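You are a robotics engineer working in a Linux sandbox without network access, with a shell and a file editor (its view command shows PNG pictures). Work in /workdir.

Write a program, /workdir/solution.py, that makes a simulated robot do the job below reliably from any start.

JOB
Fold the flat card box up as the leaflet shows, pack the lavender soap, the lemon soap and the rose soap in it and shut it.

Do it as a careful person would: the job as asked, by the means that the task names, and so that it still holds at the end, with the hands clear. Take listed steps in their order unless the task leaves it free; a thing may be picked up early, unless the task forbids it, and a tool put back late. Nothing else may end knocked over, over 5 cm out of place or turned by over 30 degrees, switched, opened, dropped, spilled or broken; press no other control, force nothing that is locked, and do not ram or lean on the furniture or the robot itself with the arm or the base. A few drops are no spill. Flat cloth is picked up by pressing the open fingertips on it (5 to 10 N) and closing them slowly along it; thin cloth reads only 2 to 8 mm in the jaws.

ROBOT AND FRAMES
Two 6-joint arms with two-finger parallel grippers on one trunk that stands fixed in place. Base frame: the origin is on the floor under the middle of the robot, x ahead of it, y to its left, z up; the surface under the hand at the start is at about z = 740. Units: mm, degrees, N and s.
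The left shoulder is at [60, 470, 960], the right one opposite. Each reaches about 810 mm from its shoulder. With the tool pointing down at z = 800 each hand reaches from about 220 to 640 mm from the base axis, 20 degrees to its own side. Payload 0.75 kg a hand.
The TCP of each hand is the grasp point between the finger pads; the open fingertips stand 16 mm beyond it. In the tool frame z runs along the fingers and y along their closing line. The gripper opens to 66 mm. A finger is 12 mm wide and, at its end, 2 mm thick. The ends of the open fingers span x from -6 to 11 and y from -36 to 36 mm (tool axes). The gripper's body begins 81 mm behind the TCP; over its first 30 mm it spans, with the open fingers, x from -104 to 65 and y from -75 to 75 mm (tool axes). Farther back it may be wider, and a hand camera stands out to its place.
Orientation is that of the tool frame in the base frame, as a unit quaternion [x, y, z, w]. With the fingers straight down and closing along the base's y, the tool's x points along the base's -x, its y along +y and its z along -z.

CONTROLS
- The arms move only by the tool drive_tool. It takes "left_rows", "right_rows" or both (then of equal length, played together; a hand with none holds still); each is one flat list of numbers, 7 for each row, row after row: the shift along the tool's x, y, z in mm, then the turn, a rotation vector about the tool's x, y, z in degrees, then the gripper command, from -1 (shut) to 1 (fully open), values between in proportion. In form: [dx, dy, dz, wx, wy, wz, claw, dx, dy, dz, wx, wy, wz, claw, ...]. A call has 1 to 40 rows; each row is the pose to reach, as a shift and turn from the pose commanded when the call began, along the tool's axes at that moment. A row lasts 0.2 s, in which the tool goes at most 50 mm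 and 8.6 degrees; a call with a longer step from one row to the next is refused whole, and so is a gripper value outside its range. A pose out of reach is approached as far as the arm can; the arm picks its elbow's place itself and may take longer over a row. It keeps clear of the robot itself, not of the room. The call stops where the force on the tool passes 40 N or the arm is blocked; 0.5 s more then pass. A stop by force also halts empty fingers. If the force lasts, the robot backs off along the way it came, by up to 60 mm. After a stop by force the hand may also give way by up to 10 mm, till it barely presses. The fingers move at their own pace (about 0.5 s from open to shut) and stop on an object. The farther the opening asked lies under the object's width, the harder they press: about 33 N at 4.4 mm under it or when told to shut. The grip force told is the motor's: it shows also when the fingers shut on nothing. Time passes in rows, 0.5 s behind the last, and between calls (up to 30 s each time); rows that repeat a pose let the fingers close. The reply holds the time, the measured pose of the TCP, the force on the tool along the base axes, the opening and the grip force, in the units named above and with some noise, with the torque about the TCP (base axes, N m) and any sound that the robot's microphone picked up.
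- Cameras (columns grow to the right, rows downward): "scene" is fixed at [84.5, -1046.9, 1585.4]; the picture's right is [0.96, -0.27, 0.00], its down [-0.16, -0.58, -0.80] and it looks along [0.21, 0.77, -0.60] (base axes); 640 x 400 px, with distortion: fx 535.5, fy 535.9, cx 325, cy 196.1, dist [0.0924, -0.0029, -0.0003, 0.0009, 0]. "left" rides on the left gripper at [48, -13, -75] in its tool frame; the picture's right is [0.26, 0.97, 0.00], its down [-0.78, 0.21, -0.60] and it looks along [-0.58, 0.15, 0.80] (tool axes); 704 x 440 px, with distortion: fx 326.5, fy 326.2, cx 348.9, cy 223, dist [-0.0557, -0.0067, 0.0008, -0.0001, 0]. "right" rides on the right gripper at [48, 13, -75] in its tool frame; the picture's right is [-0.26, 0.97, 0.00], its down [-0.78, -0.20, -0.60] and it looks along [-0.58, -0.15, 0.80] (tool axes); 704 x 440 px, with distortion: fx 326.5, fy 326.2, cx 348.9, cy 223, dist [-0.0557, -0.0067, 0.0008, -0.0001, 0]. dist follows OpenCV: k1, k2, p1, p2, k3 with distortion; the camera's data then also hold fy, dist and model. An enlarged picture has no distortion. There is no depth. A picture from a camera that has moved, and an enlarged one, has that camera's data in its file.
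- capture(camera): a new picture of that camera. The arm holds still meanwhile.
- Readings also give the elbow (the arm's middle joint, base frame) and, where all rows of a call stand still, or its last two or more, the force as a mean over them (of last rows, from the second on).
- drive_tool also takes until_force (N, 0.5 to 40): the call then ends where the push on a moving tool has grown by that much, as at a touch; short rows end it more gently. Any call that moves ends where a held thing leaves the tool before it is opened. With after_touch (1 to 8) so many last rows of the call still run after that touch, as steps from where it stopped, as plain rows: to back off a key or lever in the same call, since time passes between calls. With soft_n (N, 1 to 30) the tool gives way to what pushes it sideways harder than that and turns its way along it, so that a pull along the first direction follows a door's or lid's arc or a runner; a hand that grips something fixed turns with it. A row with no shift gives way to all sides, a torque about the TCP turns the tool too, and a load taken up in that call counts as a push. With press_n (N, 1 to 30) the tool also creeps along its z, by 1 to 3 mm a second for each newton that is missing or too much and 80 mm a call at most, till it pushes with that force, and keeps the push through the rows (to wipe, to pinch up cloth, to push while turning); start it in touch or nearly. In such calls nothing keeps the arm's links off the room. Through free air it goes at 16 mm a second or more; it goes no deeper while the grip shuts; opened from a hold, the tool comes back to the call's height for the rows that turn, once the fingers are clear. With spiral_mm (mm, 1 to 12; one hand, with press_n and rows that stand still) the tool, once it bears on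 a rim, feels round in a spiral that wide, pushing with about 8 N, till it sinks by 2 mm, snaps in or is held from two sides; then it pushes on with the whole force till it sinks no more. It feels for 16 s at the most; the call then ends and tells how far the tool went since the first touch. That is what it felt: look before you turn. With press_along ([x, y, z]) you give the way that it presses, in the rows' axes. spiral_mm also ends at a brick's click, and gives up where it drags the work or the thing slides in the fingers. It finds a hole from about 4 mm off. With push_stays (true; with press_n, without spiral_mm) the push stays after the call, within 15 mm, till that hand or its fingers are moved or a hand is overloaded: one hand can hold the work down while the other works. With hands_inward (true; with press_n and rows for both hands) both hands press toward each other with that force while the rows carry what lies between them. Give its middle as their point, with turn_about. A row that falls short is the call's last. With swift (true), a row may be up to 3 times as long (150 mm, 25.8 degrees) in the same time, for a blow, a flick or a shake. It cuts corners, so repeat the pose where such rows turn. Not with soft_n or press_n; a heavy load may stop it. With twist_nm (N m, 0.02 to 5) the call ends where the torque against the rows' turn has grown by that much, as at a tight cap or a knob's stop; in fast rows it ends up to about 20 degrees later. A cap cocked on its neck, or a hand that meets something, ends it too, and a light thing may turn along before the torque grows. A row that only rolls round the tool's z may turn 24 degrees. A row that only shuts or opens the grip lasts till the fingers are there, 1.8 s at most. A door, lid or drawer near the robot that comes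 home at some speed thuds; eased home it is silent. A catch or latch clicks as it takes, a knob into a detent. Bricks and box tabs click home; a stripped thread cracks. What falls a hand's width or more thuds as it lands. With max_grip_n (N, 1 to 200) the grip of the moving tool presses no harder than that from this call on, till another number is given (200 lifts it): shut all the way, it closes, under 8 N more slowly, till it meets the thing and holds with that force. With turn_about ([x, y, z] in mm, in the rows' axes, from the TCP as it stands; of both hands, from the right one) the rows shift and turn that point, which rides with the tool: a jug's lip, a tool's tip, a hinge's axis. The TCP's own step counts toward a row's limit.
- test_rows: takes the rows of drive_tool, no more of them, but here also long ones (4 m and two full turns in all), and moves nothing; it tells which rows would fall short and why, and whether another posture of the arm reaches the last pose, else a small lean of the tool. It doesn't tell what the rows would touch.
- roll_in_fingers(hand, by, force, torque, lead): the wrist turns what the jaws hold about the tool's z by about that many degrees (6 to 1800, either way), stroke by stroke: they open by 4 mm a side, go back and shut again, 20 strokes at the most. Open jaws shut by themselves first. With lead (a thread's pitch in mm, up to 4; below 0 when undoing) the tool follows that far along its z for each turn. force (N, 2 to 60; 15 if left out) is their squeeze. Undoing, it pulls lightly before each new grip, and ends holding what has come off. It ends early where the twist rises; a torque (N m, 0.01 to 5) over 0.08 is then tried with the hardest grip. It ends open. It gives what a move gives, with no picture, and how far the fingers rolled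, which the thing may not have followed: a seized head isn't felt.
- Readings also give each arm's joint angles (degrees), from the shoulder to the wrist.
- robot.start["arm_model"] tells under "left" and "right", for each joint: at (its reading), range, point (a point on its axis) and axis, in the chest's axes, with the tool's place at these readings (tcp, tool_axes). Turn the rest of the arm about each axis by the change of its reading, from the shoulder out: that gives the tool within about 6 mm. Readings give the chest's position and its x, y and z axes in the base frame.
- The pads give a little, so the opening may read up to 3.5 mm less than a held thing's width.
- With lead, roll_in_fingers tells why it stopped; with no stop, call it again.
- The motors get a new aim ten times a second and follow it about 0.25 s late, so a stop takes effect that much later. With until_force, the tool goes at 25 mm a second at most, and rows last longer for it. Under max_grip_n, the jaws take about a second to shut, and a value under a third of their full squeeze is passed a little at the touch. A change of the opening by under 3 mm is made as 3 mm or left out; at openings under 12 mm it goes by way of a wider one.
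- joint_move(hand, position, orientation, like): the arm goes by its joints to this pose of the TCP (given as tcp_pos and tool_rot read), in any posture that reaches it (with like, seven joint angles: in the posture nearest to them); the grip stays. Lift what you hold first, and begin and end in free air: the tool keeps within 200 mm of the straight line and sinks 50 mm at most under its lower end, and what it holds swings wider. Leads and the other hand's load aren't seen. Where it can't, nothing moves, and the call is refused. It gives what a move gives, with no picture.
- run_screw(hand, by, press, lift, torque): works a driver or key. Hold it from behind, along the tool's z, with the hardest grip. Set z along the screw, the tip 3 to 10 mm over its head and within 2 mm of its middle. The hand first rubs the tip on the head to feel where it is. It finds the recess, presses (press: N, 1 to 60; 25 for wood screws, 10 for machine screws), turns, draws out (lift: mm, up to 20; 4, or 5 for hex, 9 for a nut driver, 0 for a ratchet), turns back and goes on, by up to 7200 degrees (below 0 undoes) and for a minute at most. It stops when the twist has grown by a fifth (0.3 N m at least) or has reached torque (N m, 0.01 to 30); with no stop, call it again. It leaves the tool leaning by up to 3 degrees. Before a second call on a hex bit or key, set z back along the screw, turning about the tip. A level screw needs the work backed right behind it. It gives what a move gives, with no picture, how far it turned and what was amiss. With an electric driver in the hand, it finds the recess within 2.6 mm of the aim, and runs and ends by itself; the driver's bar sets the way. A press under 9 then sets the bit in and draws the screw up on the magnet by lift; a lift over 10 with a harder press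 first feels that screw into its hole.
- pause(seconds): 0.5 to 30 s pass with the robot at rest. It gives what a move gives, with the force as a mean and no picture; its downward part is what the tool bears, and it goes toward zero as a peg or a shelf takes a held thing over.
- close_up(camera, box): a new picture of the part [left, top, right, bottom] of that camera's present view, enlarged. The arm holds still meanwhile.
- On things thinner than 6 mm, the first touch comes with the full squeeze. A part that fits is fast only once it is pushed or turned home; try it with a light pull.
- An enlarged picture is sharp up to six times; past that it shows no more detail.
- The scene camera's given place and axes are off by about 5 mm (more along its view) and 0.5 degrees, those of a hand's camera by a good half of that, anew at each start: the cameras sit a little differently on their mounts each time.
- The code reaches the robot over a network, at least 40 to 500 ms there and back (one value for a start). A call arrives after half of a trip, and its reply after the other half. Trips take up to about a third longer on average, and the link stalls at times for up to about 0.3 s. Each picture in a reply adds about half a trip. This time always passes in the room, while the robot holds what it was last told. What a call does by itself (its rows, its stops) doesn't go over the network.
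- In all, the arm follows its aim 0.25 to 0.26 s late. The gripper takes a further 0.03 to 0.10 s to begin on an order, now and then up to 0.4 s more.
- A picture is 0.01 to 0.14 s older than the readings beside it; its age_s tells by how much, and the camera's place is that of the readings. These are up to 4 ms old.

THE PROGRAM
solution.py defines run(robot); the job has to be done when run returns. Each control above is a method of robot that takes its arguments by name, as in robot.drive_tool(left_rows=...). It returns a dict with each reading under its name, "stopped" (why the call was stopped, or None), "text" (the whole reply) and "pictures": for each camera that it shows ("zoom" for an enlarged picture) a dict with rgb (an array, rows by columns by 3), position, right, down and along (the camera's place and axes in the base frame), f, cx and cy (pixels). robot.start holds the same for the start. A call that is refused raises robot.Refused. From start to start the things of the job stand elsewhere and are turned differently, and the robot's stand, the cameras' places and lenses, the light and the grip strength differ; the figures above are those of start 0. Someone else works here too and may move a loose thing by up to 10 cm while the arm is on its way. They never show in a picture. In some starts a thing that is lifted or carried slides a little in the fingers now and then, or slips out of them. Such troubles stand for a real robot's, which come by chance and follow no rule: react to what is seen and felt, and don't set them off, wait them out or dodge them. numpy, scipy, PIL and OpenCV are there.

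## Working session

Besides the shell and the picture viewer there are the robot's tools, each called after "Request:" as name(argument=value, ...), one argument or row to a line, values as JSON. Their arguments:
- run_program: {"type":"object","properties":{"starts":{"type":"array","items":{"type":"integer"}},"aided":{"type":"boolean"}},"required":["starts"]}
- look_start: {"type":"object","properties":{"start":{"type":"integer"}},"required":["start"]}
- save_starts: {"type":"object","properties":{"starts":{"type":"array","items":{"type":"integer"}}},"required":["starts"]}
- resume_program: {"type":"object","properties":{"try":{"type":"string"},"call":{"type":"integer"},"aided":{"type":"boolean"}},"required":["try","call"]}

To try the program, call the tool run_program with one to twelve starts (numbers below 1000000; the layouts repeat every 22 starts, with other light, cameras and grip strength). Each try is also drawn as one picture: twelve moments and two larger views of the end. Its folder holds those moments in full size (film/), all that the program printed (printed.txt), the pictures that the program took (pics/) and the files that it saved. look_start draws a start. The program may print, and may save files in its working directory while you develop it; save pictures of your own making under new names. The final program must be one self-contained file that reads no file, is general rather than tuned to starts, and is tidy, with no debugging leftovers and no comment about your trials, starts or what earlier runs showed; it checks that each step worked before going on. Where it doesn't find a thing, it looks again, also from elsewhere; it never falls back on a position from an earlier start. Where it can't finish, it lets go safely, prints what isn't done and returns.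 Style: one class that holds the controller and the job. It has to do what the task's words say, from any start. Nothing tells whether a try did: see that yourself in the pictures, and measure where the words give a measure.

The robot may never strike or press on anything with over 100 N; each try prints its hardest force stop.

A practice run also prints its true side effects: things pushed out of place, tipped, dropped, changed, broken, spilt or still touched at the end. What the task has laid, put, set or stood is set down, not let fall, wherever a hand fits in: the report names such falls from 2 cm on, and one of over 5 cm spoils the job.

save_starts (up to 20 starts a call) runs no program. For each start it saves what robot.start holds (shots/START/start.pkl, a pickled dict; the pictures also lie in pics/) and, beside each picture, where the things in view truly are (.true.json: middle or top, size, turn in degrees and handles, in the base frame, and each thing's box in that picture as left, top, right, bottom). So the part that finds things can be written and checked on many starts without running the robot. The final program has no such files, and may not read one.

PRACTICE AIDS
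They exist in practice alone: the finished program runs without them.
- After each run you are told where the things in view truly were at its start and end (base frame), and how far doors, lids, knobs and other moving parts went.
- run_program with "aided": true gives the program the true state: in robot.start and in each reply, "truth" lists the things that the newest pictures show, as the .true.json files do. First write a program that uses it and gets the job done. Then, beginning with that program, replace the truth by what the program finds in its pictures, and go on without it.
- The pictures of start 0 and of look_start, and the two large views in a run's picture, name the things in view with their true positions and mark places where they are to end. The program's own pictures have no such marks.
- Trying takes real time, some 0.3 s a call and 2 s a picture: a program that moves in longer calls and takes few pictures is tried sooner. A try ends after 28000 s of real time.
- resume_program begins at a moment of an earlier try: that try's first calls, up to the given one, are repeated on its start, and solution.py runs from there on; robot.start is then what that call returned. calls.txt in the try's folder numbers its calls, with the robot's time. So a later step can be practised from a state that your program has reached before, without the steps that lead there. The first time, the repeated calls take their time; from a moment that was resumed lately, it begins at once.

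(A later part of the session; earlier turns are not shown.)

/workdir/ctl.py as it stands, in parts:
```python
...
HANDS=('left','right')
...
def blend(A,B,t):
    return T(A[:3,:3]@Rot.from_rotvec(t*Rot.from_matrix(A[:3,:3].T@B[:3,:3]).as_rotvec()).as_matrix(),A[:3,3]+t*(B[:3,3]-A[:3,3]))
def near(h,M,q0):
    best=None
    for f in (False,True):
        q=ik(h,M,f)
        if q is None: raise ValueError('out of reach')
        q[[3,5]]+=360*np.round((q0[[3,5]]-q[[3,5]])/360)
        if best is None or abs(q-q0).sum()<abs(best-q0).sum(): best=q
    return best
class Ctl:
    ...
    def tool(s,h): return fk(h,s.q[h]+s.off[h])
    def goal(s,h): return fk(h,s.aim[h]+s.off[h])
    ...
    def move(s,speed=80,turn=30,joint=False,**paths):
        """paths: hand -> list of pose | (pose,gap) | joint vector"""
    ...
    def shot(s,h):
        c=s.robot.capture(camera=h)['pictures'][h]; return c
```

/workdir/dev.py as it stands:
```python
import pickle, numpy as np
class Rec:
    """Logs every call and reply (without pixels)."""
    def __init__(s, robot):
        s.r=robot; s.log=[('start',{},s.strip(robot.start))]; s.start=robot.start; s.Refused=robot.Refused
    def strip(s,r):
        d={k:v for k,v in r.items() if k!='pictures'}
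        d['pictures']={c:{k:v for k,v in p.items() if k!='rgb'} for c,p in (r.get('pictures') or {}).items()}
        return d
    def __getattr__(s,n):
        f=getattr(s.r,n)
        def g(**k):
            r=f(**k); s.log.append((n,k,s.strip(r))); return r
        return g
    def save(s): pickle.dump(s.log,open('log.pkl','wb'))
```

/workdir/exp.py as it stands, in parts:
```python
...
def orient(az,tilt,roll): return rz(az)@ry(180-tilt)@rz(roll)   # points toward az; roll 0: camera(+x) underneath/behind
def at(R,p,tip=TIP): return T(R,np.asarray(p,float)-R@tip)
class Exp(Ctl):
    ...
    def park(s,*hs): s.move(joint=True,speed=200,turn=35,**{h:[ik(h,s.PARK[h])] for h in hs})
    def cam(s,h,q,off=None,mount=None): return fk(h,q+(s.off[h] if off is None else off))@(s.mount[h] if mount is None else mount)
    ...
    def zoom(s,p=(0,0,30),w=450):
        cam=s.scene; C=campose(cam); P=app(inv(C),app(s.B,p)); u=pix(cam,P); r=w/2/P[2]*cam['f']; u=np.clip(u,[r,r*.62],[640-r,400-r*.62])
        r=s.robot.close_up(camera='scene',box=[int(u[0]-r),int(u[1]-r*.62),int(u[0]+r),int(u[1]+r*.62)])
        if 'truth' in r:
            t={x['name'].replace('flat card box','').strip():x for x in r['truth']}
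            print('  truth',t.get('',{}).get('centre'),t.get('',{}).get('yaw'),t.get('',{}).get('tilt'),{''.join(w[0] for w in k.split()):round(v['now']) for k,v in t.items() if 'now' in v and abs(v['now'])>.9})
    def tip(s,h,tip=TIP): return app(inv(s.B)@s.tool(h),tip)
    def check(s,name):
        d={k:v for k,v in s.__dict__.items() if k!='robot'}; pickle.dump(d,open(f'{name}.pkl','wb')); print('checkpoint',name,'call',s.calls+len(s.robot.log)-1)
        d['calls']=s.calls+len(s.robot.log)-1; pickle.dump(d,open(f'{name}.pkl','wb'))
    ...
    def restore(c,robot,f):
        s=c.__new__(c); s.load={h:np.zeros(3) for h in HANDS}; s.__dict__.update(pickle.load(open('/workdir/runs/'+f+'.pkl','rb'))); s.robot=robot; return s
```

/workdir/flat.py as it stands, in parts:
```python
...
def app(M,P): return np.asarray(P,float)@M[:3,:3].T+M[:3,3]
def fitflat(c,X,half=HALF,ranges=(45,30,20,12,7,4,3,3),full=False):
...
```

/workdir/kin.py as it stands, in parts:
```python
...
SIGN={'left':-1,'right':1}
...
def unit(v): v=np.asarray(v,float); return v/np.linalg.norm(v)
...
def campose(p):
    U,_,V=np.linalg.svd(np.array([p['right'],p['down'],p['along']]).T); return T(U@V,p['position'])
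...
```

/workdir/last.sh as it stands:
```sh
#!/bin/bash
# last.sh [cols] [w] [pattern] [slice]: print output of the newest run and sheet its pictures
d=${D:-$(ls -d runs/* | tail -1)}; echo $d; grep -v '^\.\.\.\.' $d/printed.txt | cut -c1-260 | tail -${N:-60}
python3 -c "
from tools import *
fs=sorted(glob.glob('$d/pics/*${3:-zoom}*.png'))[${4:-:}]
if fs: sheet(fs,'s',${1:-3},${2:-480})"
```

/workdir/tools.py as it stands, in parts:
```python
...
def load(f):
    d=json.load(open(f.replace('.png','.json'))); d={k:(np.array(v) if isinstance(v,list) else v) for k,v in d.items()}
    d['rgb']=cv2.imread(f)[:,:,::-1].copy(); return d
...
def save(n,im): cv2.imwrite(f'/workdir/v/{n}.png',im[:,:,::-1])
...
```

View /workdir/v/rect.png

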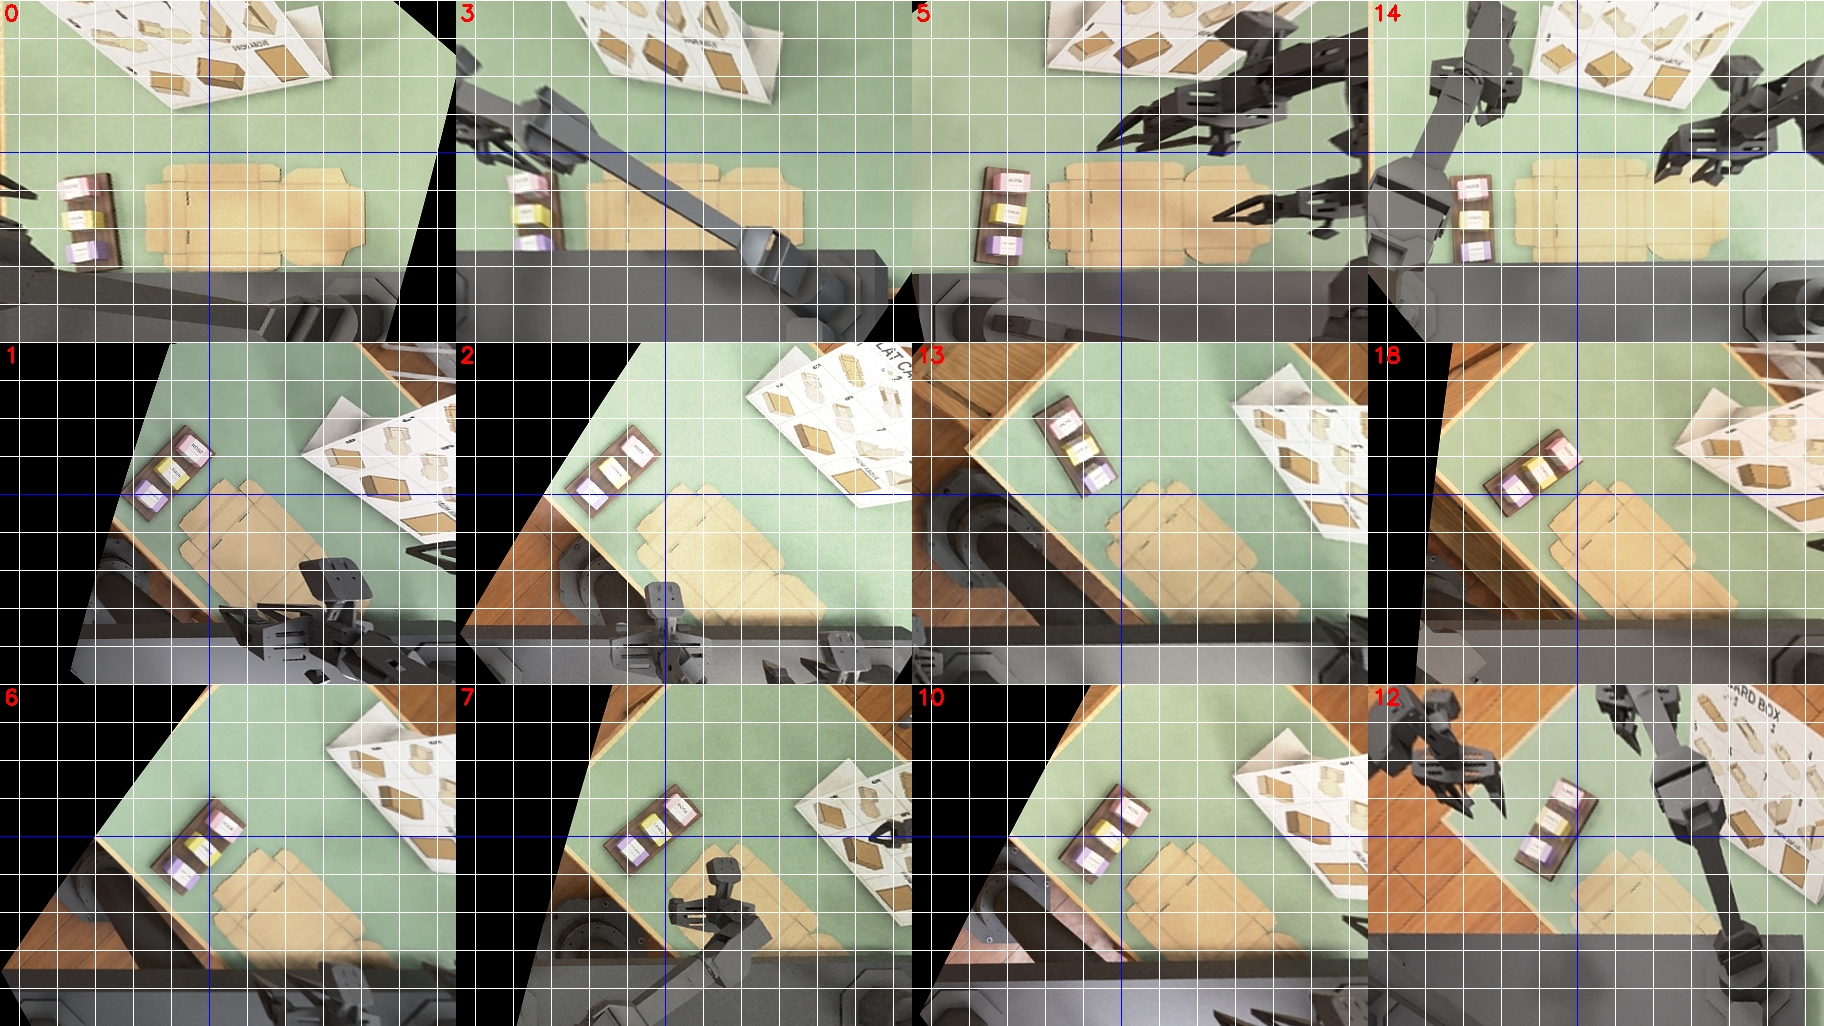

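```bash
cd /workdir && cat >> exp.py <<'EOF'
    def measure(s,h):
        c0=app(s.B,[0,0,0]); d=c0-SH[h]; az=np.degrees(np.arctan2(d[1],d[0])); R=orient(az,25,180); C=T(R)@s.mount[h]
        R=orient(az,30,0)@rz(170 if h=='left' else -170); C=T(R)@s.mount[h]; v=unit(C[:3,2]-.25*C[:3,1])
        M=T(R,c0-v*300-C[:3,3]); s.move(joint=True,speed=200,turn=35,**{h:[ik(h,M)]}); return s.refit(h)
    def refit(s,h):
        c=s.shot(h); q=near(h,campose(c)@inv(s.mount0[h]),s.q[h]); C=s.cam(h,q); X,n,e=fitflat(c,inv(C)@s.B); v=vec(C@X); print('  fit',v,n,e); s.B=T(rz(v[5]),[v[0],v[1],s.B[2,3]])
    def go(s,**k): return s.move(joint=True,speed=200,turn=35,**{h:[w] for h,w in k.items()})
    def edge(s,e,n,az,tilt,L,g=66):
        e=np.array(list(e)+[0.]); n=np.array(list(n)+[0.]); R2=orient(az,tilt,-90); sg=-np.sign(R2[2,1]) or 1; tp=np.array([2.5,sg*g/2,16])
        W=lambda u,z,fu=0,fz=0:(s.B@at(R2,e+n*u+[0,0,z],tp),g,s.B[:3,:3]@(n*fu+[0,0,fz]))
        def A(a,r,f=0,ft=0):
            c,si=np.cos(np.radians(a)),np.sin(np.radians(a)); return W(r*c-L,r*si,-f*c-ft*si,-f*si+ft*c)
        def where(h):
            d=s.tip(h,tp)-e; u=d@n+L; return np.array([np.degrees(np.arctan2(d[2],u)),np.hypot(u,d[2]),d@np.cross([0,0,1],n)])
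        return W,A,where
EOF
cat > solution.py <<'EOF'
import sys; sys.path.insert(0,'/workdir')
from exp import *
def run(robot):
    robot=Rec(robot); j=Exp.restore(robot,'008_start4/cal')
    try:
        B0=j.B; B1=T(rz(-20),[400,-50,B0[2,3]]); R=orient(65,10,0); H=lambda B,p,F=0:(B@at(R,p),66,[0,0,-F])
        j.go(right=H(B0,[0,-60,80])); j.move(right=[H(B0,[0,-60,10])]); j.move(speed=20,right=[H(B0,[0,-60,2]),H(B0,[0,-60,2],5)]); print(j.tip('right'))
        j.move(speed=40,turn=10,right=[H(B1,[0,-60,2],5)]); j.B=B1; print(j.tip('right'),vec(j.tool('right')@inv(j.goal('right')))[3:])
        j.move(speed=40,right=[H(B1,[0,-60,2],0),H(B1,[0,-60,80],0)]); j.park('right'); j.zoom()
        j.measure('left'); j.refit('left'); j.park('left')
        R=orient(75,25,0); H=lambda p,F=0:(j.B@at(R,p),50,[0,0,-F])
        j.go(right=H([0,-50,80])); j.move(right=[H([0,-50,10])]); j.move(speed=20,right=[H([0,-50,2]),H([0,-50,2],16)]); j.check('hold')
        for tilt,F in ((15,6),(15,10)):
            W,A,where=j.edge([-139.2,50],[-1,0],0,tilt,47.7)
            j.go(left=W(10,80)); j.move(left=[W(10,10)]); j.move(speed=20,left=[W(10,0,0,-1),W(0,0,0,-1),W(0,0,-F,-1)]); print(where('left'))
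            j.move(speed=40,left=[A(a,47.7,F,2) for a in (10,20)]); print(where('left'),end=''); j.zoom([-120,50,0],250)
            j.move(speed=40,left=[A(a,47.7,F,2) for a in (30,40,50)]); print(where('left'),end=''); j.zoom([-120,50,0],250)
            j.move(speed=60,left=[A(50,47.7),A(50,70),W(10,80)]); j.zoom([-120,50,0],250)
    finally: robot.save()
EOF
```

```text
(no output)
```

Request:
resume_program(
  try="008_start4",
  call=28,
  aided=true,
)

```text
start 4: the program crashed; ended at 102 s after 14 calls; force stops 0; side effects: soap box is still touched; picture: runs/014_start4/film.png
truly, at the start (base frame, mm): flat card box middle [330.0, 0.0, 741.0], turned -180.0 degrees; lavender soap middle [239.0, 316.0, 761.0], turned -78.0 degrees; flat card box inside top [330.0, -2.0, 743.0], turned -180.0 degrees; lemon soap middle [318.0, 330.0, 761.0], turned -83.0 degrees; rose soap middle [397.0, 343.0, 761.0], turned -77.0 degrees; flat card box right side middle [214.0, 0.0, 741.0], turned to 0.0 degrees (shut 90.0, open 0.0); flat card box front wall middle [330.0, 120.0, 741.0], turned to -0.0 degrees (shut 90.0, open 0.0); flat card box right front ear middle [214.0, 122.0, 741.0], turned to -0.0 degrees (shut 90.0, open 0.0); flat card box back wall middle [330.0, -121.0, 741.0], turned to -0.0 degrees (shut 90.0, open 0.0); flat card box wall top middle [330.0, 148.0, 741.0], turned to -0.0 degrees (shut 90.0, open 0.0); flat card box right back ear middle [215.0, -121.0, 741.0], turned to 0.0 degrees (shut 90.0, open 0.0); flat card box left side middle [446.0, 0.0, 741.0], turned to 0.0 degrees (shut 90.0, open 0.0); flat card box inner wall middle [330.0, 175.0, 741.0], turned to 0.0 degrees (shut 90.0, open 0.0); flat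 card box left front ear middle [446.0, 122.0, 741.0], turned to -0.0 degrees (shut 90.0, open 0.0); flat card box left back ear middle [445.0, -121.0, 741.0], turned to 0.0 degrees (shut 90.0, open 0.0); flat card box lid middle [330.0, -237.0, 741.0], turned to 0.0 degrees (shut 90.0, open 0.0)
truly, at the end (base frame, mm): flat card box middle [349.0, -16.0, 741.0], turned 178.0 degrees; lavender soap middle [239.0, 316.0, 761.0], turned -78.0 degrees; flat card box inside top [349.0, -18.0, 743.0], turned 178.0 degrees; lemon soap middle [318.0, 330.0, 761.0], turned -83.0 degrees; rose soap middle [397.0, 343.0, 761.0], turned -77.0 degrees; flat card box back wall middle [346.0, -137.0, 741.0], turned to 0.1 degrees (shut 90.0, open 0.0); flat card box right side middle [234.0, -13.0, 741.0], turned to 0.1 degrees (shut 90.0, open 0.0); flat card box left side middle [465.0, -20.0, 742.0], turned to 0.1 degrees (shut 90.0, open 0.0); flat card box right back ear middle [230.0, -133.0, 742.0], turned to 0.1 degrees (shut 90.0, open 0.0); flat card box left back ear middle [461.0, -140.0, 742.0], turned to 0.1 degrees (shut 90.0, open 0.0); flat card box front wall middle [353.0, 104.0, 742.0], turned to -0.0 degrees (shut 90.0, open 0.0); flat card box lid middle [342.0, -252.0, 741.0], turned to -0.1 degrees (shut 90.0, open 0.0); flat card box wall top middle [354.0, 132.0, 742.0], turned to 0.0 degrees (shut 90.0, open 0.0); flat card box right front ear middle [238.0, 110.0, 742.0], turned to 0.0 degrees (shut 90.0, open 0.0); flat card box right lid wing middle [236.0, -252.0, 742.0], turned to 0.0 degrees (shut 90.0, open 0.0); flat card box left front ear middle [469.0, 102.0, 742.0], turned to 0.0 degrees (shut 90.0, open 0.0)
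truly, parts that move: flat card box right side turns from 90 (shut) to 0 (open) degrees: 0 at the start, 0 to 0.1 on the way, 0.1 at the end; flat card box front wall turns from 90 (shut) to 0 (open) degrees: -0 at the start, -0 to -0 on the way, -0 at the end; flat card box right front ear turns from 90 (shut) to 0 (open) degrees: -0 at the start, -0 to -0 on the way, 0 at the end; flat card box back wall turns from 90 (shut) to 0 (open) degrees: -0 at the start, -0 to 0.1 on the way, 0.1 at the end; flat card box wall top turns from 90 (shut) to 0 (open) degrees: -0 at the start, -0 to -0 on the way, 0 at the end; flat card box right back ear turns from 90 (shut) to 0 (open) degrees: 0 at the start, 0 to 0.1 on the way, 0.1 at the end; flat card box left side turns from 90 (shut) to 0 (open) degrees: 0 at the start, 0 to 0.1 on the way, 0.1 at the end; flat card box inner wall turns from 90 (shut) to 0 (open) degrees: 0 at the start, 0 to 0 on the way, -0 at the end
[ -0.8 -60.    2. ]
[ -8.5 -61.6   2.5] [-0.6  0.6  0.9]
  truth [349.0, -17.0, 741.0] 178.0 0 {}
  fit [346.5 -19.  741.7   0.    0.1  -2. ] 233 0.09152445298645188
  fit [346.3 -18.9 741.7   0.    0.1  -2. ] 233 0.079973688429615
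checkpoint hold call 42
Traceback (most recent call last):
  File "solution.py", line 15, in run
    j.go(left=W(10,80)); j.move(left=[W(10,10)]); j.move(speed=20,left=[W(10,0,0,-1),W(0,0,0,-1),W(0,0,-F,-1)]); print(where('left'))
    ~~~~^^^^^^^^^^^^^^^
  File "/workdir/exp.py", line 73, in go
    def go(s,**k): return s.move(joint=True,speed=200,turn=35,**{h:[w] for h,w in k.items()})
                          ~~~~~~^^^^^^^^^^^^^^^^^^^^^^^^^^^^^^^^^^^^^^^^^^^^^^^^^^^^^^^^^^^^^
  File "/workdir/ctl.py", line 49, in move
    if not ok(q[h],0): raise ValueError(f'joint limit {h} {q[h]}')
                       ^^^^^^^^^^^^^^^^^^^^^^^^^^^^^^^^^^^^^^^^^^^
ValueError: joint limit left [  71.2   26.    95.6  -18.2   54.7 -177.4]
```

```bash
cd /workdir && ./last.sh 4 440 ''
```

```text
runs/014_start4
[ -0.8 -60.    2. ]
[ -8.5 -61.6   2.5] [-0.6  0.6  0.9]
  truth [349.0, -17.0, 741.0] 178.0 0 {}
  fit [346.5 -19.  741.7   0.    0.1  -2. ] 233 0.09152445298645188
  fit [346.3 -18.9 741.7   0.    0.1  -2. ] 233 0.079973688429615
checkpoint hold call 42
Traceback (most recent call last):
  File "solution.py", line 15, in run
    j.go(left=W(10,80)); j.move(left=[W(10,10)]); j.move(speed=20,left=[W(10,0,0,-1),W(0,0,0,-1),W(0,0,-F,-1)]); print(where('left'))
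    ~~~~^^^^^^^^^^^^^^^
  File "/workdir/exp.py", line 73, in go
    def go(s,**k): return s.move(joint=True,speed=200,turn=35,**{h:[w] for h,w in k.items()})
                          ~~~~~~^^^^^^^^^^^^^^^^^^^^^^^^^^^^^^^^^^^^^^^^^^^^^^^^^^^^^^^^^^^^^
  File "/workdir/ctl.py", line 49, in move
    if not ok(q[h],0): raise ValueError(f'joint limit {h} {q[h]}')
                       ^^^^^^^^^^^^^^^^^^^^^^^^^^^^^^^^^^^^^^^^^^^
ValueError: joint limit left [  71.2   26.    95.6  -18.2   54.7 -177.4]
```

```bash
cd /workdir && cat runs/008_start4/printed.txt | cut -c1-200 | tail -16; python3 -c "
import pickle
L=pickle.load(open('runs/014_start4/log.pkl','rb'))
for n,k,r in L[1:7]: print(n,r.get('time_s'),r.get('right_tcp_pos'),r.get('right_contact_force'),r.get('right_joint angles'))
"
```

```text
 [ 1.6  0.6 -2.6 -0.1 -0.  -0. ]
 [ 0.8  0.2 -0.3 -2.2  0.9 -0.7]
 [-0.6  0.9  3.7  0.1 -0.  -0. ]] 0.44078845466416744
checkpoint cal call 28
[ -2.3 -29.9  15.5]
8 [ -2.6 -30.7  10.4] [-3.1, -4.9, 7.7]
5 [ -2.5 -30.6  10.2] [-6.3, -9.9, 14.5]
3 [ -1.2 -28.8  10.2] [-6.4, -11.2, 14.4]
1 [  0.6 -25.6  10.3] [-4.6, -6.9, 18.4]
-2 [  1.2 -25.1  10.1] [-7.8, -12.2, 20.5]
-5 [  2.  -23.3  10.3] [-9.0, -13.6, 21.8]
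-10 [  3.7 -20.5  10.7] [-8.5, -15.3, 26.0]
  truth [336.0, 10.0, 741.0] 180.0 0 {}
[ 43.  -59.   11.4] [-2.8, 6.9, 8.0]
  truth [371.0, -17.0, 741.0] 179.0 0 {}
  truth [373.0, -23.0, 741.0] 179.0 0 {}
drive_tool 66.6 [329.3, -60.1, 840.4] [-6.5, -8.2, 0.7] [55.4, 29.0, 0.0, 92.7, 4.3, 47.6, -9.2]
drive_tool 68.3 [329.3, -61.5, 769.5] [1.2, 0.9, 3.2] [55.4, 36.8, 0.0, 94.8, 4.8, 37.6, -10.3]
drive_tool 69.9 [329.1, -61.9, 761.0] [-0.4, 0.8, 13.0] [55.4, 37.8, 0.0, 94.9, 4.9, 36.6, -10.5]
drive_tool 72.7 [373.5, -104.7, 761.2] [-4.5, -2.0, 4.4] [49.1, 37.1, 0.0, 96.2, 1.1, 36.7, 5.5]
drive_tool 76.0 [382.3, -107.0, 838.8] [0.1, -0.4, -5.6] [48.1, 28.4, 0.0, 93.9, 1.1, 47.1, 5.2]
drive_tool 78.6 [331.2, -374.6, 1058.9] [5.7, 2.6, 2.4] [17.9, -14.2, 0.0, 105.5, 2.1, 87.8, -11.0]
```

```bash
cd /workdir && sed -i 's/def edge(s,e,n,az,tilt,L,g=66):/def edge(s,e,n,az,tilt,L,g=66,roll=-90):/; s/R2=orient(az,tilt,-90); sg=-np.sign(R2\[2,1\]) or 1/R2=orient(az,tilt,roll); sg=-np.sign((R2.T@-n)[1])/' exp.py && sed -i 's/H(B0,\[0,-60,2\],5)/H(B0,[0,-60,2],12)/; s/H(B1,\[0,-60,2\],5)/H(B1,[0,-60,2],12)/; s/tilt,47.7)/tilt,47.7,roll=90)/' solution.py
```

```text
(no output)
```

Request:
resume_program(
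  try="008_start4",
  call=28,
  aided=true,
)

```text
start 4: the program ran to its end; ended at 124 s after 32 calls; force stops 0; side effects: soap box is still touched; picture: runs/015_start4/film.png
truly, at the start (base frame, mm): flat card box middle [330.0, 0.0, 741.0], turned -180.0 degrees; lavender soap middle [239.0, 316.0, 761.0], turned -78.0 degrees; flat card box inside top [330.0, -2.0, 743.0], turned -180.0 degrees; lemon soap middle [318.0, 330.0, 761.0], turned -83.0 degrees; rose soap middle [397.0, 343.0, 761.0], turned -77.0 degrees; flat card box right side middle [214.0, 0.0, 741.0], turned to 0.0 degrees (shut 90.0, open 0.0); flat card box front wall middle [330.0, 120.0, 741.0], turned to -0.0 degrees (shut 90.0, open 0.0); flat card box right front ear middle [214.0, 122.0, 741.0], turned to -0.0 degrees (shut 90.0, open 0.0); flat card box back wall middle [330.0, -121.0, 741.0], turned to -0.0 degrees (shut 90.0, open 0.0); flat card box wall top middle [330.0, 148.0, 741.0], turned to -0.0 degrees (shut 90.0, open 0.0); flat card box right back ear middle [215.0, -121.0, 741.0], turned to 0.0 degrees (shut 90.0, open 0.0); flat card box left side middle [446.0, 0.0, 741.0], turned to 0.0 degrees (shut 90.0, open 0.0); flat card box inner wall middle [330.0, 175.0, 741.0], turned to 0.0 degrees (shut 90.0, open 0.0); flat card box left front ear middle [446.0, 122.0, 741.0], turned to -0.0 degrees (shut 90.0, open 0.0); flat card box left back ear middle [445.0, -121.0, 741.0], turned to 0.0 degrees (shut 90.0, open 0.0); flat card box lid middle [330.0, -237.0, 741.0], turned to 0.0 degrees (shut 90.0, open 0.0)
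truly, at the end (base frame, mm): flat card box middle [361.0, -27.0, 741.0], turned 177.0 degrees; lavender soap middle [239.0, 316.0, 761.0], turned -78.0 degrees; flat card box inside top [361.0, -29.0, 743.0], turned 177.0 degrees; lemon soap middle [318.0, 330.0, 761.0], turned -83.0 degrees; rose soap middle [397.0, 343.0, 761.0], turned -77.0 degrees; flat card box back wall middle [354.0, -148.0, 741.0], turned to 0.1 degrees (shut 90.0, open 0.0); flat card box right side middle [246.0, -21.0, 742.0], turned to 0.1 degrees (shut 90.0, open 0.0); flat card box left side middle [476.0, -34.0, 742.0], turned to 0.3 degrees (shut 90.0, open 0.0); flat card box right back ear middle [239.0, -141.0, 742.0], turned to 0.1 degrees (shut 90.0, open 0.0); flat card box left back ear middle [469.0, -154.0, 742.0], turned to 0.5 degrees (shut 90.0, open 0.0); flat card box front wall middle [368.0, 93.0, 742.0], turned to 0.0 degrees (shut 90.0, open 0.0); flat card box lid middle [347.0, -263.0, 742.0], turned to -0.1 degrees (shut 90.0, open 0.0); flat card box wall top middle [370.0, 120.0, 742.0], turned to 0.0 degrees (shut 90.0, open 0.0); flat card box right front ear middle [253.0, 102.0, 742.0], turned to -0.0 degrees (shut 90.0, open 0.0); flat card box right lid wing middle [241.0, -260.0, 742.0], turned to 0.0 degrees (shut 90.0, open 0.0); flat card box left front ear middle [484.0, 88.0, 742.0], turned to -0.0 degrees (shut 90.0, open 0.0)
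truly, parts that move: flat card box right side turns from 90 (shut) to 0 (open) degrees: 0 at the start, 0 to 0.1 on the way, 0.1 at the end; flat card box front wall turns from 90 (shut) to 0 (open) degrees: -0 at the start, -0 to -0 on the way, 0 at the end; flat card box right front ear turns from 90 (shut) to 0 (open) degrees: -0 at the start, -0 to -0 on the way, -0 at the end; flat card box back wall turns from 90 (shut) to 0 (open) degrees: -0 at the start, -0 to 0.1 on the way, 0.1 at the end; flat card box wall top turns from 90 (shut) to 0 (open) degrees: -0 at the start, -0 to -0 on the way, 0 at the end; flat card box right back ear turns from 90 (shut) to 0 (open) degrees: 0 at the start, 0 to 0.1 on the way, 0.1 at the end; flat card box left side turns from 90 (shut) to 0 (open) degrees: 0 at the start, 0 to 0.3 on the way, 0.3 at the end; flat card box inner wall turns from 90 (shut) to 0 (open) degrees: 0 at the start, 0 to 0 on the way, 0 at the end
[ -1.  -60.2   1.8]
[-24.5 -57.8   2.1] [-0.8  0.8  2.3]
  truth [361.0, -28.0, 742.0] 177.0 0 {}
  fit [358.  -30.3 741.6   0.    0.1  -3.5] 222 0.08657304473083818
  fit [358.1 -30.4 741.6   0.    0.1  -3.5] 222 0.0716247981641046
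checkpoint hold call 42
  ! 107.4 None {'left hand out of reach, approached as far as the arm can': "row 3 (row 3: the arm would meet the robot's body; short by 15.0 mm and 0.0 degrees)"}
  ! 108.3 None {'left hand out of reach, approached as far as the arm can': "row 1 (row 1: the arm would meet the robot's body; short by 4.0 mm and 0.0 degrees)"}
[41.9 79.9  1.2]
[50.6 86.8 -2.6]  truth [361.0, -27.0, 741.0] 177.0 0 {}
[58.5 94.5 -5.7]  truth [361.0, -27.0, 741.0] 177.0 0 {}
  truth [361.0, -27.0, 741.0] 177.0 0 {}
  ! 116.7 None {'left hand out of reach, approached as far as the arm can': "row 3 (row 3: the arm would meet the robot's body; short by 9.0 mm and 0.0 degrees)"}
  ! 117.5 None {'left hand out of reach, approached as far as the arm can': "row 1 (row 1: the arm would meet the robot's body; short by 4.0 mm and 0.0 degrees)"}
[ 41.7 141.6   7.7]
[ 46.1 145.4   3.7]  truth [361.0, -27.0, 741.0] 177.0 0 {}
[ 48.2 155.6   1.9]  truth [361.0, -27.0, 741.0] 177.0 0 {}
  truth [361.0, -27.0, 741.0] 177.0 0 {}
```

```bash
cd /workdir
cat > solution.py <<'EOF'
import sys,re; sys.path.insert(0,'/workdir')
from exp import *
def run(robot):
    robot=Rec(robot); j=Exp.restore(robot,'008_start4/cal'); out=[]; rng=np.random.default_rng(1)
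    try:
        def test(h,Ms,g):
            rows=[round(float(x),3) for M in Ms for x in (*vec(inv(j.cmd[h])@M),g/33-1)]
            return robot.test_rows(**{h+'_rows':rows})
        for k in range(70):
            R=orient(rng.uniform(-180,180),rng.uniform(0,35),rng.uniform(-180,180)); p=np.array([330,rng.uniform(100,200),740+rng.uniform(-10,60)]); g=rng.choice([0,66]); A=at(R,p); Z=at(R,p-[230,0,0])
            if not all(ok(ik('left',M),10) and ik('left',M)[4]>15 for M in (A,Z)): continue
            r=test('left',[blend(j.cmd['left'],A,.5),A,Z],g); out.append(('plate',A,Z,g,r['text']))
            if k<4: print({k:v for k,v in r.items() if k!='pictures'})
        R=orient(60,25,0); j.go(right=(j.B@at(R,[0,-30,30]),50)); H=j.cmd['right']
        for k in range(90):
            R=orient(rng.uniform(-180,180),rng.uniform(0,35),rng.uniform(-180,180)); p=H[:3,3]+[rng.uniform(-30,80),280,rng.uniform(-20,20)]; g=66; A=at(R,p); Z=at(R,p-[0,280,0])
            if not all(ok(ik('left',M),5) and ik('left',M)[4]>15 for M in (A,Z)): continue
            r=test('left',[blend(j.cmd['left'],A,.5),A,Z],g); out.append(('hand',A,Z,g,r['text'],H))
        pickle.dump(out,open('probe.pkl','wb'))
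    finally: robot.save()
EOF
```

```text
(no output)
```

Request:
resume_program(
  try="008_start4",
  call=28,
)

```text
start 4: the program ran to its end; ended at 80 s after 99 calls; force stops 0; side effects: none; picture: runs/016_start4/film.png
truly, at the start (base frame, mm): flat card box middle [330.0, 0.0, 741.0], turned -180.0 degrees; lavender soap middle [239.0, 316.0, 761.0], turned -78.0 degrees; flat card box inside top [330.0, -2.0, 743.0], turned -180.0 degrees; lemon soap middle [318.0, 330.0, 761.0], turned -83.0 degrees; rose soap middle [397.0, 343.0, 761.0], turned -77.0 degrees; flat card box right side middle [214.0, 0.0, 741.0], turned to 0.0 degrees (shut 90.0, open 0.0); flat card box front wall middle [330.0, 120.0, 741.0], turned to -0.0 degrees (shut 90.0, open 0.0); flat card box right front ear middle [214.0, 122.0, 741.0], turned to -0.0 degrees (shut 90.0, open 0.0); flat card box back wall middle [330.0, -121.0, 741.0], turned to -0.0 degrees (shut 90.0, open 0.0); flat card box wall top middle [330.0, 148.0, 741.0], turned to -0.0 degrees (shut 90.0, open 0.0); flat card box right back ear middle [215.0, -121.0, 741.0], turned to 0.0 degrees (shut 90.0, open 0.0); flat card box left side middle [446.0, 0.0, 741.0], turned to 0.0 degrees (shut 90.0, open 0.0); flat card box inner wall middle [330.0, 175.0, 741.0], turned to 0.0 degrees (shut 90.0, open 0.0); flat card box left front ear middle [446.0, 122.0, 741.0], turned to -0.0 degrees (shut 90.0, open 0.0); flat card box left back ear middle [445.0, -121.0, 741.0], turned to 0.0 degrees (shut 90.0, open 0.0); flat card box lid middle [330.0, -237.0, 741.0], turned to 0.0 degrees (shut 90.0, open 0.0)
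truly, at the end (base frame, mm): flat card box middle [330.0, 0.0, 741.0], turned -180.0 degrees; lavender soap middle [239.0, 316.0, 761.0], turned -78.0 degrees; flat card box inside top [330.0, -2.0, 743.0], turned -180.0 degrees; lemon soap middle [318.0, 330.0, 761.0], turned -83.0 degrees; rose soap middle [397.0, 343.0, 761.0], turned -77.0 degrees; flat card box back wall middle [330.0, -121.0, 741.0], turned to -0.0 degrees (shut 90.0, open 0.0); flat card box right side middle [214.0, 0.0, 741.0], turned to 0.0 degrees (shut 90.0, open 0.0); flat card box left side middle [446.0, 0.0, 741.0], turned to 0.0 degrees (shut 90.0, open 0.0); flat card box right back ear middle [215.0, -121.0, 741.0], turned to 0.0 degrees (shut 90.0, open 0.0); flat card box left back ear middle [445.0, -121.0, 741.0], turned to 0.0 degrees (shut 90.0, open 0.0); flat card box front wall middle [330.0, 120.0, 741.0], turned to -0.0 degrees (shut 90.0, open 0.0); flat card box wall top middle [330.0, 148.0, 741.0], turned to -0.0 degrees (shut 90.0, open 0.0); flat card box right front ear middle [214.0, 122.0, 741.0], turned to -0.0 degrees (shut 90.0, open 0.0); flat card box left front ear middle [446.0, 122.0, 741.0], turned to -0.0 degrees (shut 90.0, open 0.0); flat card box lid middle [330.0, -237.0, 741.0], turned to 0.0 degrees (shut 90.0, open 0.0); flat card box inner wall middle [330.0, 175.0, 741.0], turned to 0.0 degrees (shut 90.0, open 0.0)
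truly, parts that move: flat card box right side turns from 90 (shut) to 0 (open) degrees: 0 at the start, 0 to 0 on the way, 0 at the end; flat card box front wall turns from 90 (shut) to 0 (open) degrees: -0 at the start, -0 to -0 on the way, -0 at the end; flat card box right front ear turns from 90 (shut) to 0 (open) degrees: -0 at the start, -0 to -0 on the way, -0 at the end; flat card box back wall turns from 90 (shut) to 0 (open) degrees: -0 at the start, -0 to -0 on the way, -0 at the end; flat card box wall top turns from 90 (shut) to 0 (open) degrees: -0 at the start, -0 to -0 on the way, -0 at the end; flat card box right back ear turns from 90 (shut) to 0 (open) degrees: 0 at the start, 0 to 0 on the way, 0 at the end; flat card box left side turns from 90 (shut) to 0 (open) degrees: 0 at the start, 0 to 0 on the way, 0 at the end; flat card box inner wall turns from 90 (shut) to 0 (open) degrees: 0 at the start, 0 to 0 on the way, 0 at the end
{'stopped': None, 'text': 'left hand would fall short: row 2, 3 (row 2: joint 6 at its end (1 is at the shoulder); short by 116.0 mm and 38.0 degrees; no clear posture reaches the last pose from here)', 'left hand would fall short': 'row 2, 3 (row 2: joint 6 at its end (1 is at the shoulder); short by 116.0 mm and 38.0 degrees; no clear posture reaches the last pose from here)'}
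{'stopped': None, 'text': "left hand would fall short: row 3 (row 3: the arm would meet the robot's body; short by 167.0 mm and 0.0 degrees; no clear posture reaches the last pose from here)", 'left hand would fall short': "row 3 (row 3: the arm would meet the robot's body; short by 167.0 mm and 0.0 degrees; no clear posture reaches the last pose from here)"}
{'stopped': None, 'text': "left hand would fall short: row 3 (row 3: the arm would meet the robot's body; short by 154.0 mm and 0.0 degrees; no clear posture reaches the last pose from here)", 'left hand would fall short': "row 3 (row 3: the arm would meet the robot's body; short by 154.0 mm and 0.0 degrees; no clear posture reaches the last pose from here)"}
```

```bash
cd /workdir && python3 -c "
import pickle,glob
o=pickle.load(open(sorted(glob.glob('runs/*/probe.pkl'))[-1],'rb')); print(len(o))
for x in o[::12]: print(x[0],x[4][:300])
"
```

```text
98
plate left hand would fall short: row 2, 3 (row 2: joint 6 at its end (1 is at the shoulder); short by 116.0 mm and 38.0 degrees; no clear posture reaches the last pose from here)
plate left hand would fall short: row 3 (row 3: the arm would meet the robot's body; short by 164.0 mm and 0.0 degrees; no clear posture reaches the last pose from here)
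plate left hand would fall short: row 3 (row 3: the arm would meet the robot's body; short by 116.0 mm and 0.0 degrees; no clear posture reaches the last pose from here)
plate left hand would fall short: row 3 (row 3: the arm would meet the robot's body; short by 96.0 mm and 0.0 degrees; no clear posture reaches the last pose from here)
plate left hand would fall short: row 2, 3 (row 2: joint 6 at its end (1 is at the shoulder); short by 78.0 mm and 30.0 degrees; no clear posture reaches the last pose from here)
hand left hand would fall short: row 3 (row 3: the arm would meet the other arm; short by 108.0 mm and 0.0 degrees; no clear posture reaches the last pose from here)
hand left hand would fall short: row 3 (row 3: the arm would meet the other arm; short by 25.0 mm and 0.0 degrees; no clear posture reaches the last pose from here; it does with the tool turned by [-14.0, 4.0, 2.0] degrees about the base axes)
hand left hand would fall short: row 3 (row 3: the arm would meet the other arm; short by 22.0 mm and 0.0 degrees; no clear posture reaches the last pose from here; it does with the tool turned by [-9.0, -12.0, 4.0] degrees about the base axes)
hand left hand would fall short: row 3 (row 3: the arm would meet the other arm; short by 79.0 mm and 0.0 degrees; no clear posture reaches the last pose from here; it does with the tool turned by [9.0, -29.0, 2.0] degrees about the base axes)
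```

```bash
cd /workdir && cat > body.py <<'EOF'
from kin import *
def boxpts(x0,x1,y0,y1,z0,z1,st=15):
    g=np.meshgrid(*[np.linspace(a,b,max(2,int(np.ceil((b-a)/st))+1)) for a,b in ((x0,x1),(y0,y1),(z0,z1))]); P=np.stack(g,-1).reshape(-1,3)
    return P[((P==[x0,y0,z0])|(P==[x1,y1,z1])).any(1)]
def finger(g):
    P=[]
    for z,xa,xb,yi,yo in ((16,-2,7,0,1.5),(6,-5,10,1,6),(-5,-9,13,2,10),(-16,-13,16,3,15),(-27,-18,20,4,20),(-37,-22,23,5,24),(-52,-28,28,6,26),(-65,-28,28,6,26),(-78,-25,25,6,26)):
        P+=[(x,s*(g/2+y),z) for x in (xa,xb) for y in (yi,yo) for s in (-1,1)]
    return np.array(P,float)
def parts(h,g):
    s=SIGN[h]
    return dict(finger=finger(g),rail=boxpts(-20,20,-75,75,-104,-78),plate=boxpts(-37,30,-40,40,-135,-85),cam=boxpts(45,65,13*s-11,13*s+11,-97,-75),d405=boxpts(-117,-66,-24,24,-140,-95),neck=boxpts(-70,-30,-20,20,-135,-110),wrist=boxpts(-25,25,-30,30,-215,-135))
EOF
python3 -c "
import pickle,re
from body import *
from flat import app
from scipy.spatial import cKDTree
o=pickle.load(open('runs/016_start4/probe.pkl','rb'))
for x in o:
    m=re.search(r'short: row 3 \(row 3: the arm would meet the (\w+).*?short by ([\d.]+) mm and 0',x[4])
    if not m: continue
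    A,Z,g=x[1:4]; M=Z.copy(); M[:3,3]+=unit(A[:3,3]-Z[:3,3])*float(m[2]); best=[]
    for k,P in parts('left',g).items():
        P=app(M,P)
        if x[0]=='plate': d=np.hypot(np.maximum(P[:,0]-170,0),np.maximum(abs(P[:,2]-813)-20,0))+np.minimum(np.maximum(P[:,0]-170,abs(P[:,2]-813)-20),0); i=d.argmin(); best.append((round(d[i]),k,P[i].round()[[0,2]].tolist()))
        else:
            for k2,Q in parts('right',50).items(): best.append((round(cKDTree(app(x[5],Q)).query(P)[0].min()),k,k2))
    print(x[0],m[1],g,sorted(best)[:2])
"
```

```text
plate robot 66 [(7, 'rail', [175.0, 838.0]), (22, 'finger', [191.0, 841.0])]
plate robot 0 [(6, 'rail', [176.0, 833.0]), (28, 'plate', [196.0, 845.0])]
plate robot 0 [(25, 'rail', [185.0, 852.0]), (36, 'finger', [206.0, 830.0])]
plate robot 66 [(9, 'finger', [179.0, 828.0]), (14, 'rail', [173.0, 846.0])]
plate robot 0 [(26, 'rail', [186.0, 853.0]), (40, 'finger', [210.0, 809.0])]
plate robot 66 [(11, 'finger', [181.0, 789.0]), (38, 'rail', [188.0, 866.0])]
plate robot 0 [(34, 'rail', [180.0, 865.0]), (36, 'finger', [206.0, 809.0])]
plate robot 66 [(9, 'cam', [172.0, 842.0]), (11, 'finger', [181.0, 795.0])]
plate robot 66 [(7, 'rail', [177.0, 818.0]), (12, 'finger', [182.0, 801.0])]
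plate robot 66 [(7, 'rail', [174.0, 838.0]), (17, 'finger', [187.0, 829.0])]
plate robot 66 [(10, 'finger', [180.0, 834.0]), (37, 'cam', [138.0, 870.0])]
plate robot 0 [(10, 'rail', [170.0, 843.0]), (37, 'plate', [188.0, 865.0])]
plate robot 0 [(26, 'cam', [178.0, 858.0]), (28, 'finger', [197.0, 840.0])]
plate robot 0 [(37, 'finger', [207.0, 821.0]), (58, 'rail', [198.0, 884.0])]
plate robot 66 [(-2, 'd405', [168.0, 822.0]), (37, 'neck', [204.0, 849.0])]
plate robot 66 [(8, 'finger', [178.0, 834.0]), (49, 'rail', [188.0, 879.0])]
plate robot 0 [(7, 'cam', [172.0, 839.0]), (21, 'finger', [191.0, 822.0])]
plate robot 66 [(5, 'finger', [175.0, 831.0]), (50, 'cam', [181.0, 882.0])]
plate robot 0 [(31, 'rail', [174.0, 864.0]), (38, 'finger', [206.0, 845.0])]
plate robot 0 [(24, 'rail', [171.0, 857.0]), (38, 'finger', [208.0, 832.0])]
plate robot 66 [(8, 'finger', [176.0, 838.0]), (45, 'rail', [174.0, 878.0])]
plate robot 66 [(7, 'finger', [177.0, 831.0]), (48, 'rail', [185.0, 879.0])]
plate robot 66 [(4, 'cam', [172.0, 836.0]), (27, 'finger', [196.0, 787.0])]
plate robot 0 [(21, 'finger', [189.0, 841.0]), (26, 'd405', [104.0, 859.0])]
plate robot 66 [(10, 'finger', [180.0, 820.0]), (29, 'cam', [197.0, 842.0])]
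plate robot 0 [(26, 'rail', [182.0, 856.0]), (29, 'cam', [199.0, 835.0])]
plate robot 0 [(5, 'd405', [173.0, 837.0]), (51, 'neck', [219.0, 846.0])]
plate robot 66 [(6, 'finger', [176.0, 836.0]), (44, 'rail', [174.0, 877.0])]
plate robot 0 [(30, 'rail', [172.0, 863.0]), (39, 'cam', [207.0, 845.0])]
plate robot 66 [(9, 'finger', [179.0, 820.0]), (20, 'rail', [178.0, 852.0])]
plate robot 0 [(25, 'finger', [195.0, 806.0]), (39, 'd405', [188.0, 868.0])]
plate robot 0 [(25, 'finger', [194.0, 837.0]), (32, 'rail', [175.0, 865.0])]
plate robot 66 [(0, 'cam', [166.0, 833.0]), (13, 'rail', [181.0, 840.0])]
plate robot 0 [(1, 'cam', [171.0, 828.0]), (14, 'rail', [184.0, 832.0])]
plate robot 0 [(9, 'cam', [177.0, 839.0]), (21, 'finger', [191.0, 789.0])]
plate robot 66 [(0, 'cam', [169.0, 833.0]), (20, 'finger', [190.0, 820.0])]
plate robot 0 [(40, 'finger', [209.0, 844.0]), (44, 'rail', [157.0, 877.0])]
plate robot 66 [(7, 'finger', [172.0, 840.0]), (47, 'rail', [157.0, 880.0])]
plate robot 0 [(33, 'finger', [203.0, 823.0]), (35, 'rail', [188.0, 863.0])]
plate robot 0 [(-1, 'cam', [169.0, 832.0]), (28, 'plate', [197.0, 842.0])]
hand other 66 [(2, 'd405', 'neck'), (2, 'plate', 'finger')]
hand other 66 [(4, 'plate', 'd405'), (4, 'wrist', 'd405')]
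hand other 66 [(2, 'd405', 'd405'), (2, 'd405', 'neck')]
hand other 66 [(1, 'neck', 'd405'), (2, 'd405', 'plate')]
hand other 66 [(3, 'wrist', 'd405'), (5, 'plate', 'd405')]
hand other 66 [(2, 'plate', 'd405'), (2, 'plate', 'neck')]
hand other 66 [(2, 'rail', 'd405'), (3, 'plate', 'd405')]
hand other 66 [(1, 'd405', 'finger'), (1, 'd405', 'neck')]
hand other 66 [(3, 'plate', 'd405'), (3, 'wrist', 'd405')]
hand other 66 [(1, 'plate', 'd405'), (2, 'wrist', 'd405')]
hand other 66 [(3, 'plate', 'd405'), (4, 'rail', 'd405')]
hand other 66 [(3, 'd405', 'wrist'), (3, 'plate', 'd405')]
hand other 66 [(1, 'd405', 'plate'), (2, 'd405', 'rail')]
hand other 66 [(3, 'neck', 'd405'), (3, 'plate', 'd405')]
hand other 66 [(2, 'rail', 'plate'), (3, 'plate', 'd405')]
hand other 66 [(2, 'rail', 'rail'), (3, 'cam', 'rail')]
hand other 66 [(2, 'plate', 'd405'), (3, 'd405', 'neck')]
hand other 66 [(1, 'd405', 'neck'), (2, 'neck', 'd405')]
hand other 66 [(1, 'cam', 'plate'), (2, 'finger', 'finger')]
hand other 66 [(2, 'cam', 'd405'), (2, 'plate', 'd405')]
hand other 66 [(2, 'd405', 'rail'), (2, 'neck', 'd405')]
hand other 66 [(2, 'plate', 'plate'), (3, 'plate', 'rail')]
hand other 66 [(1, 'plate', 'd405'), (1, 'wrist', 'd405')]
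hand other 66 [(3, 'plate', 'd405'), (4, 'd405', 'd405')]
hand other 66 [(2, 'plate', 'd405'), (2, 'rail', 'd405')]
hand other 66 [(2, 'd405', 'd405'), (3, 'd405', 'neck')]
hand other 66 [(1, 'cam', 'd405'), (4, 'cam', 'plate')]
hand other 66 [(2, 'd405', 'd405'), (2, 'plate', 'd405')]
hand other 66 [(2, 'finger', 'finger'), (3, 'plate', 'd405')]
hand other 66 [(5, 'wrist', 'd405'), (7, 'plate', 'd405')]
hand other 66 [(2, 'plate', 'd405'), (3, 'rail', 'd405')]
hand other 66 [(1, 'rail', 'neck'), (2, 'plate', 'plate')]
hand other 66 [(2, 'cam', 'neck'), (3, 'finger', 'finger')]
hand other 66 [(2, 'cam', 'd405'), (3, 'plate', 'd405')]
hand other 66 [(6, 'plate', 'd405'), (7, 'wrist', 'd405')]
hand other 66 [(1, 'rail', 'd405'), (2, 'rail', 'neck')]
```

```bash
cd /workdir && python3 -c "
import pickle,re
from body import *
from flat import app
from scipy.spatial import cKDTree
o=pickle.load(open('runs/016_start4/probe.pkl','rb'))
for x in o:
    if x[0]!='hand': continue
    m=re.search(r'short: row 3 \(row 3: the arm would meet the (\w+).*?short by ([\d.]+) mm and 0',x[4])
    if not m: print('   ',x[4][:90]); continue
    A,Z,g=x[1:4]; P=np.vstack(list(parts('left',g).values())); t=cKDTree(app(x[5],np.vstack(list(parts('right',66).values()))))
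    for d in range(280,-1,-2):
        M=Z.copy(); M[1,3]+=d
        if t.query(app(M,P))[0].min()<10: break
    print(m[2],d,end=' | ')
"
```

```text
55.0 168 | 79.0 108 | 5.0 116 | 61.0 122 |     left hand would fall short: row 3 (row 3: joint 6 at its end (1 is at the shoulder); short
    left hand would fall short: row 3 (row 3: joint 6 at its end (1 is at the shoulder); short
89.0 118 | 16.0 116 |     left hand would fall short: row 2, 3 (row 2: joint 6 at its end (1 is at the shoulder); sh
40.0 114 | 108.0 134 |     every row is in reach
91.0 116 | 65.0 92 | 66.0 90 | 54.0 100 | 89.0 178 |     left hand would fall short: row 2, 3 (row 2: joint 6 at its end (1 is at the shoulder); sh
36.0 94 | 7.0 76 | 48.0 122 |     left hand would fall short: row 2, 3 (row 2: joint 6 at its end (1 is at the shoulder); sh
25.0 86 |     every row is in reach
95.0 184 |     left hand would fall short: row 2, 3 (row 2: joint 6 at its end (1 is at the shoulder); sh
16.0 88 | 27.0 70 | 116.0 186 | 40.0 120 | 21.0 116 | 27.0 132 | 19.0 116 | 99.0 192 | 22.0 54 | 64.0 142 | 6.0 50 | 88.0 104 | 30.0 94 | 38.0 108 | 19.0 110 |     every row is in reach
    every row is in reach
    left hand would fall short: row 2, 3 (row 2: joint 6 at its end (1 is at the shoulder); sh
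6.0 90 |     left hand would fall short: row 2, 3 (row 2: joint 6 at its end (1 is at the shoulder); sh
79.0 96 | 9.0 98 | 
```

```bash
cd /workdir
cat >> exp.py <<'EOF'
    def upright(s,h,p,tilt=20,roll=0):
        d=p-SH[h]; return at(orient(np.degrees(np.arctan2(d[1],d[0])),tilt,roll),p)
    def drag(s,B1,pts,F=10):
        B0=s.B; up=np.array([0,0,1.]); a={h:app(B0,[*pts[h],2]) for h in HANDS}; b={h:app(B1,[*pts[h],2]) for h in HANDS}
        s.go(**{h:(s.upright(h,a[h]+80*up),0) for h in HANDS}); s.move(**{h:[s.upright(h,a[h]+10*up)] for h in HANDS})
        s.move(speed=20,**{h:[s.upright(h,a[h]),(s.upright(h,a[h]),0,-F*up)] for h in HANDS})
        s.move(speed=50,**{h:[(s.upright(h,a[h]),0,F*(.35*unit(b[h]-a[h])-up))]+[s.upright(h,app(blend(B0,B1,t),[*pts[h],2])) for t in (.25,.5,.75,1)]+[(s.upright(h,b[h]),0,-F*up),(s.upright(h,b[h]),0,0*up)] for h in HANDS})
        s.B=B1; print('drag',[s.tip(h)[:2]-pts[h] for h in HANDS]); s.move(**{h:[s.upright(h,b[h]+80*up)] for h in HANDS})
EOF
cat > solution.py <<'EOF'
import sys; sys.path.insert(0,'/workdir')
from exp import *
def run(robot):
    robot=Rec(robot); j=Exp.restore(robot,'008_start4/cal')
    try:
        j.drag(T(rz(-15),[410,-50,j.B[2,3]]),{'left':(0,80),'right':(0,-140)}); j.park('right'); j.zoom()
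        j.measure('left'); j.refit('left'); j.park('left')
        R=orient(75,25,0); H=lambda p,F=0:(j.B@at(R,p),50,[0,0,-F])
        j.go(right=H([0,-50,80])); j.move(right=[H([0,-50,10])]); j.move(speed=20,right=[H([0,-50,2]),H([0,-50,2],22)]); j.check('hold')
        for tilt,F in ((15,6),(15,10)):
            W,A,where=j.edge([-139.2,50],[-1,0],0,tilt,47.7,roll=90)
            j.go(left=W(10,80)); j.move(left=[W(10,10)]); j.move(speed=20,left=[W(10,0,0,-1),W(0,0,0,-1),W(0,0,-F,-1)]); print(where('left'))
            j.move(speed=40,left=[A(a,47.7,F,2) for a in (10,20)]); print(where('left'),end=''); j.zoom([-120,50,0],250)
            j.move(speed=40,left=[A(a,47.7,F,2) for a in (30,40,50)]); print(where('left'),end=''); j.zoom([-120,50,0],250)
            j.move(speed=60,left=[A(50,47.7),A(50,70),W(10,80)]); j.zoom([-120,50,0],250)
    finally: robot.save()
EOF
```

```text
(no output)
```

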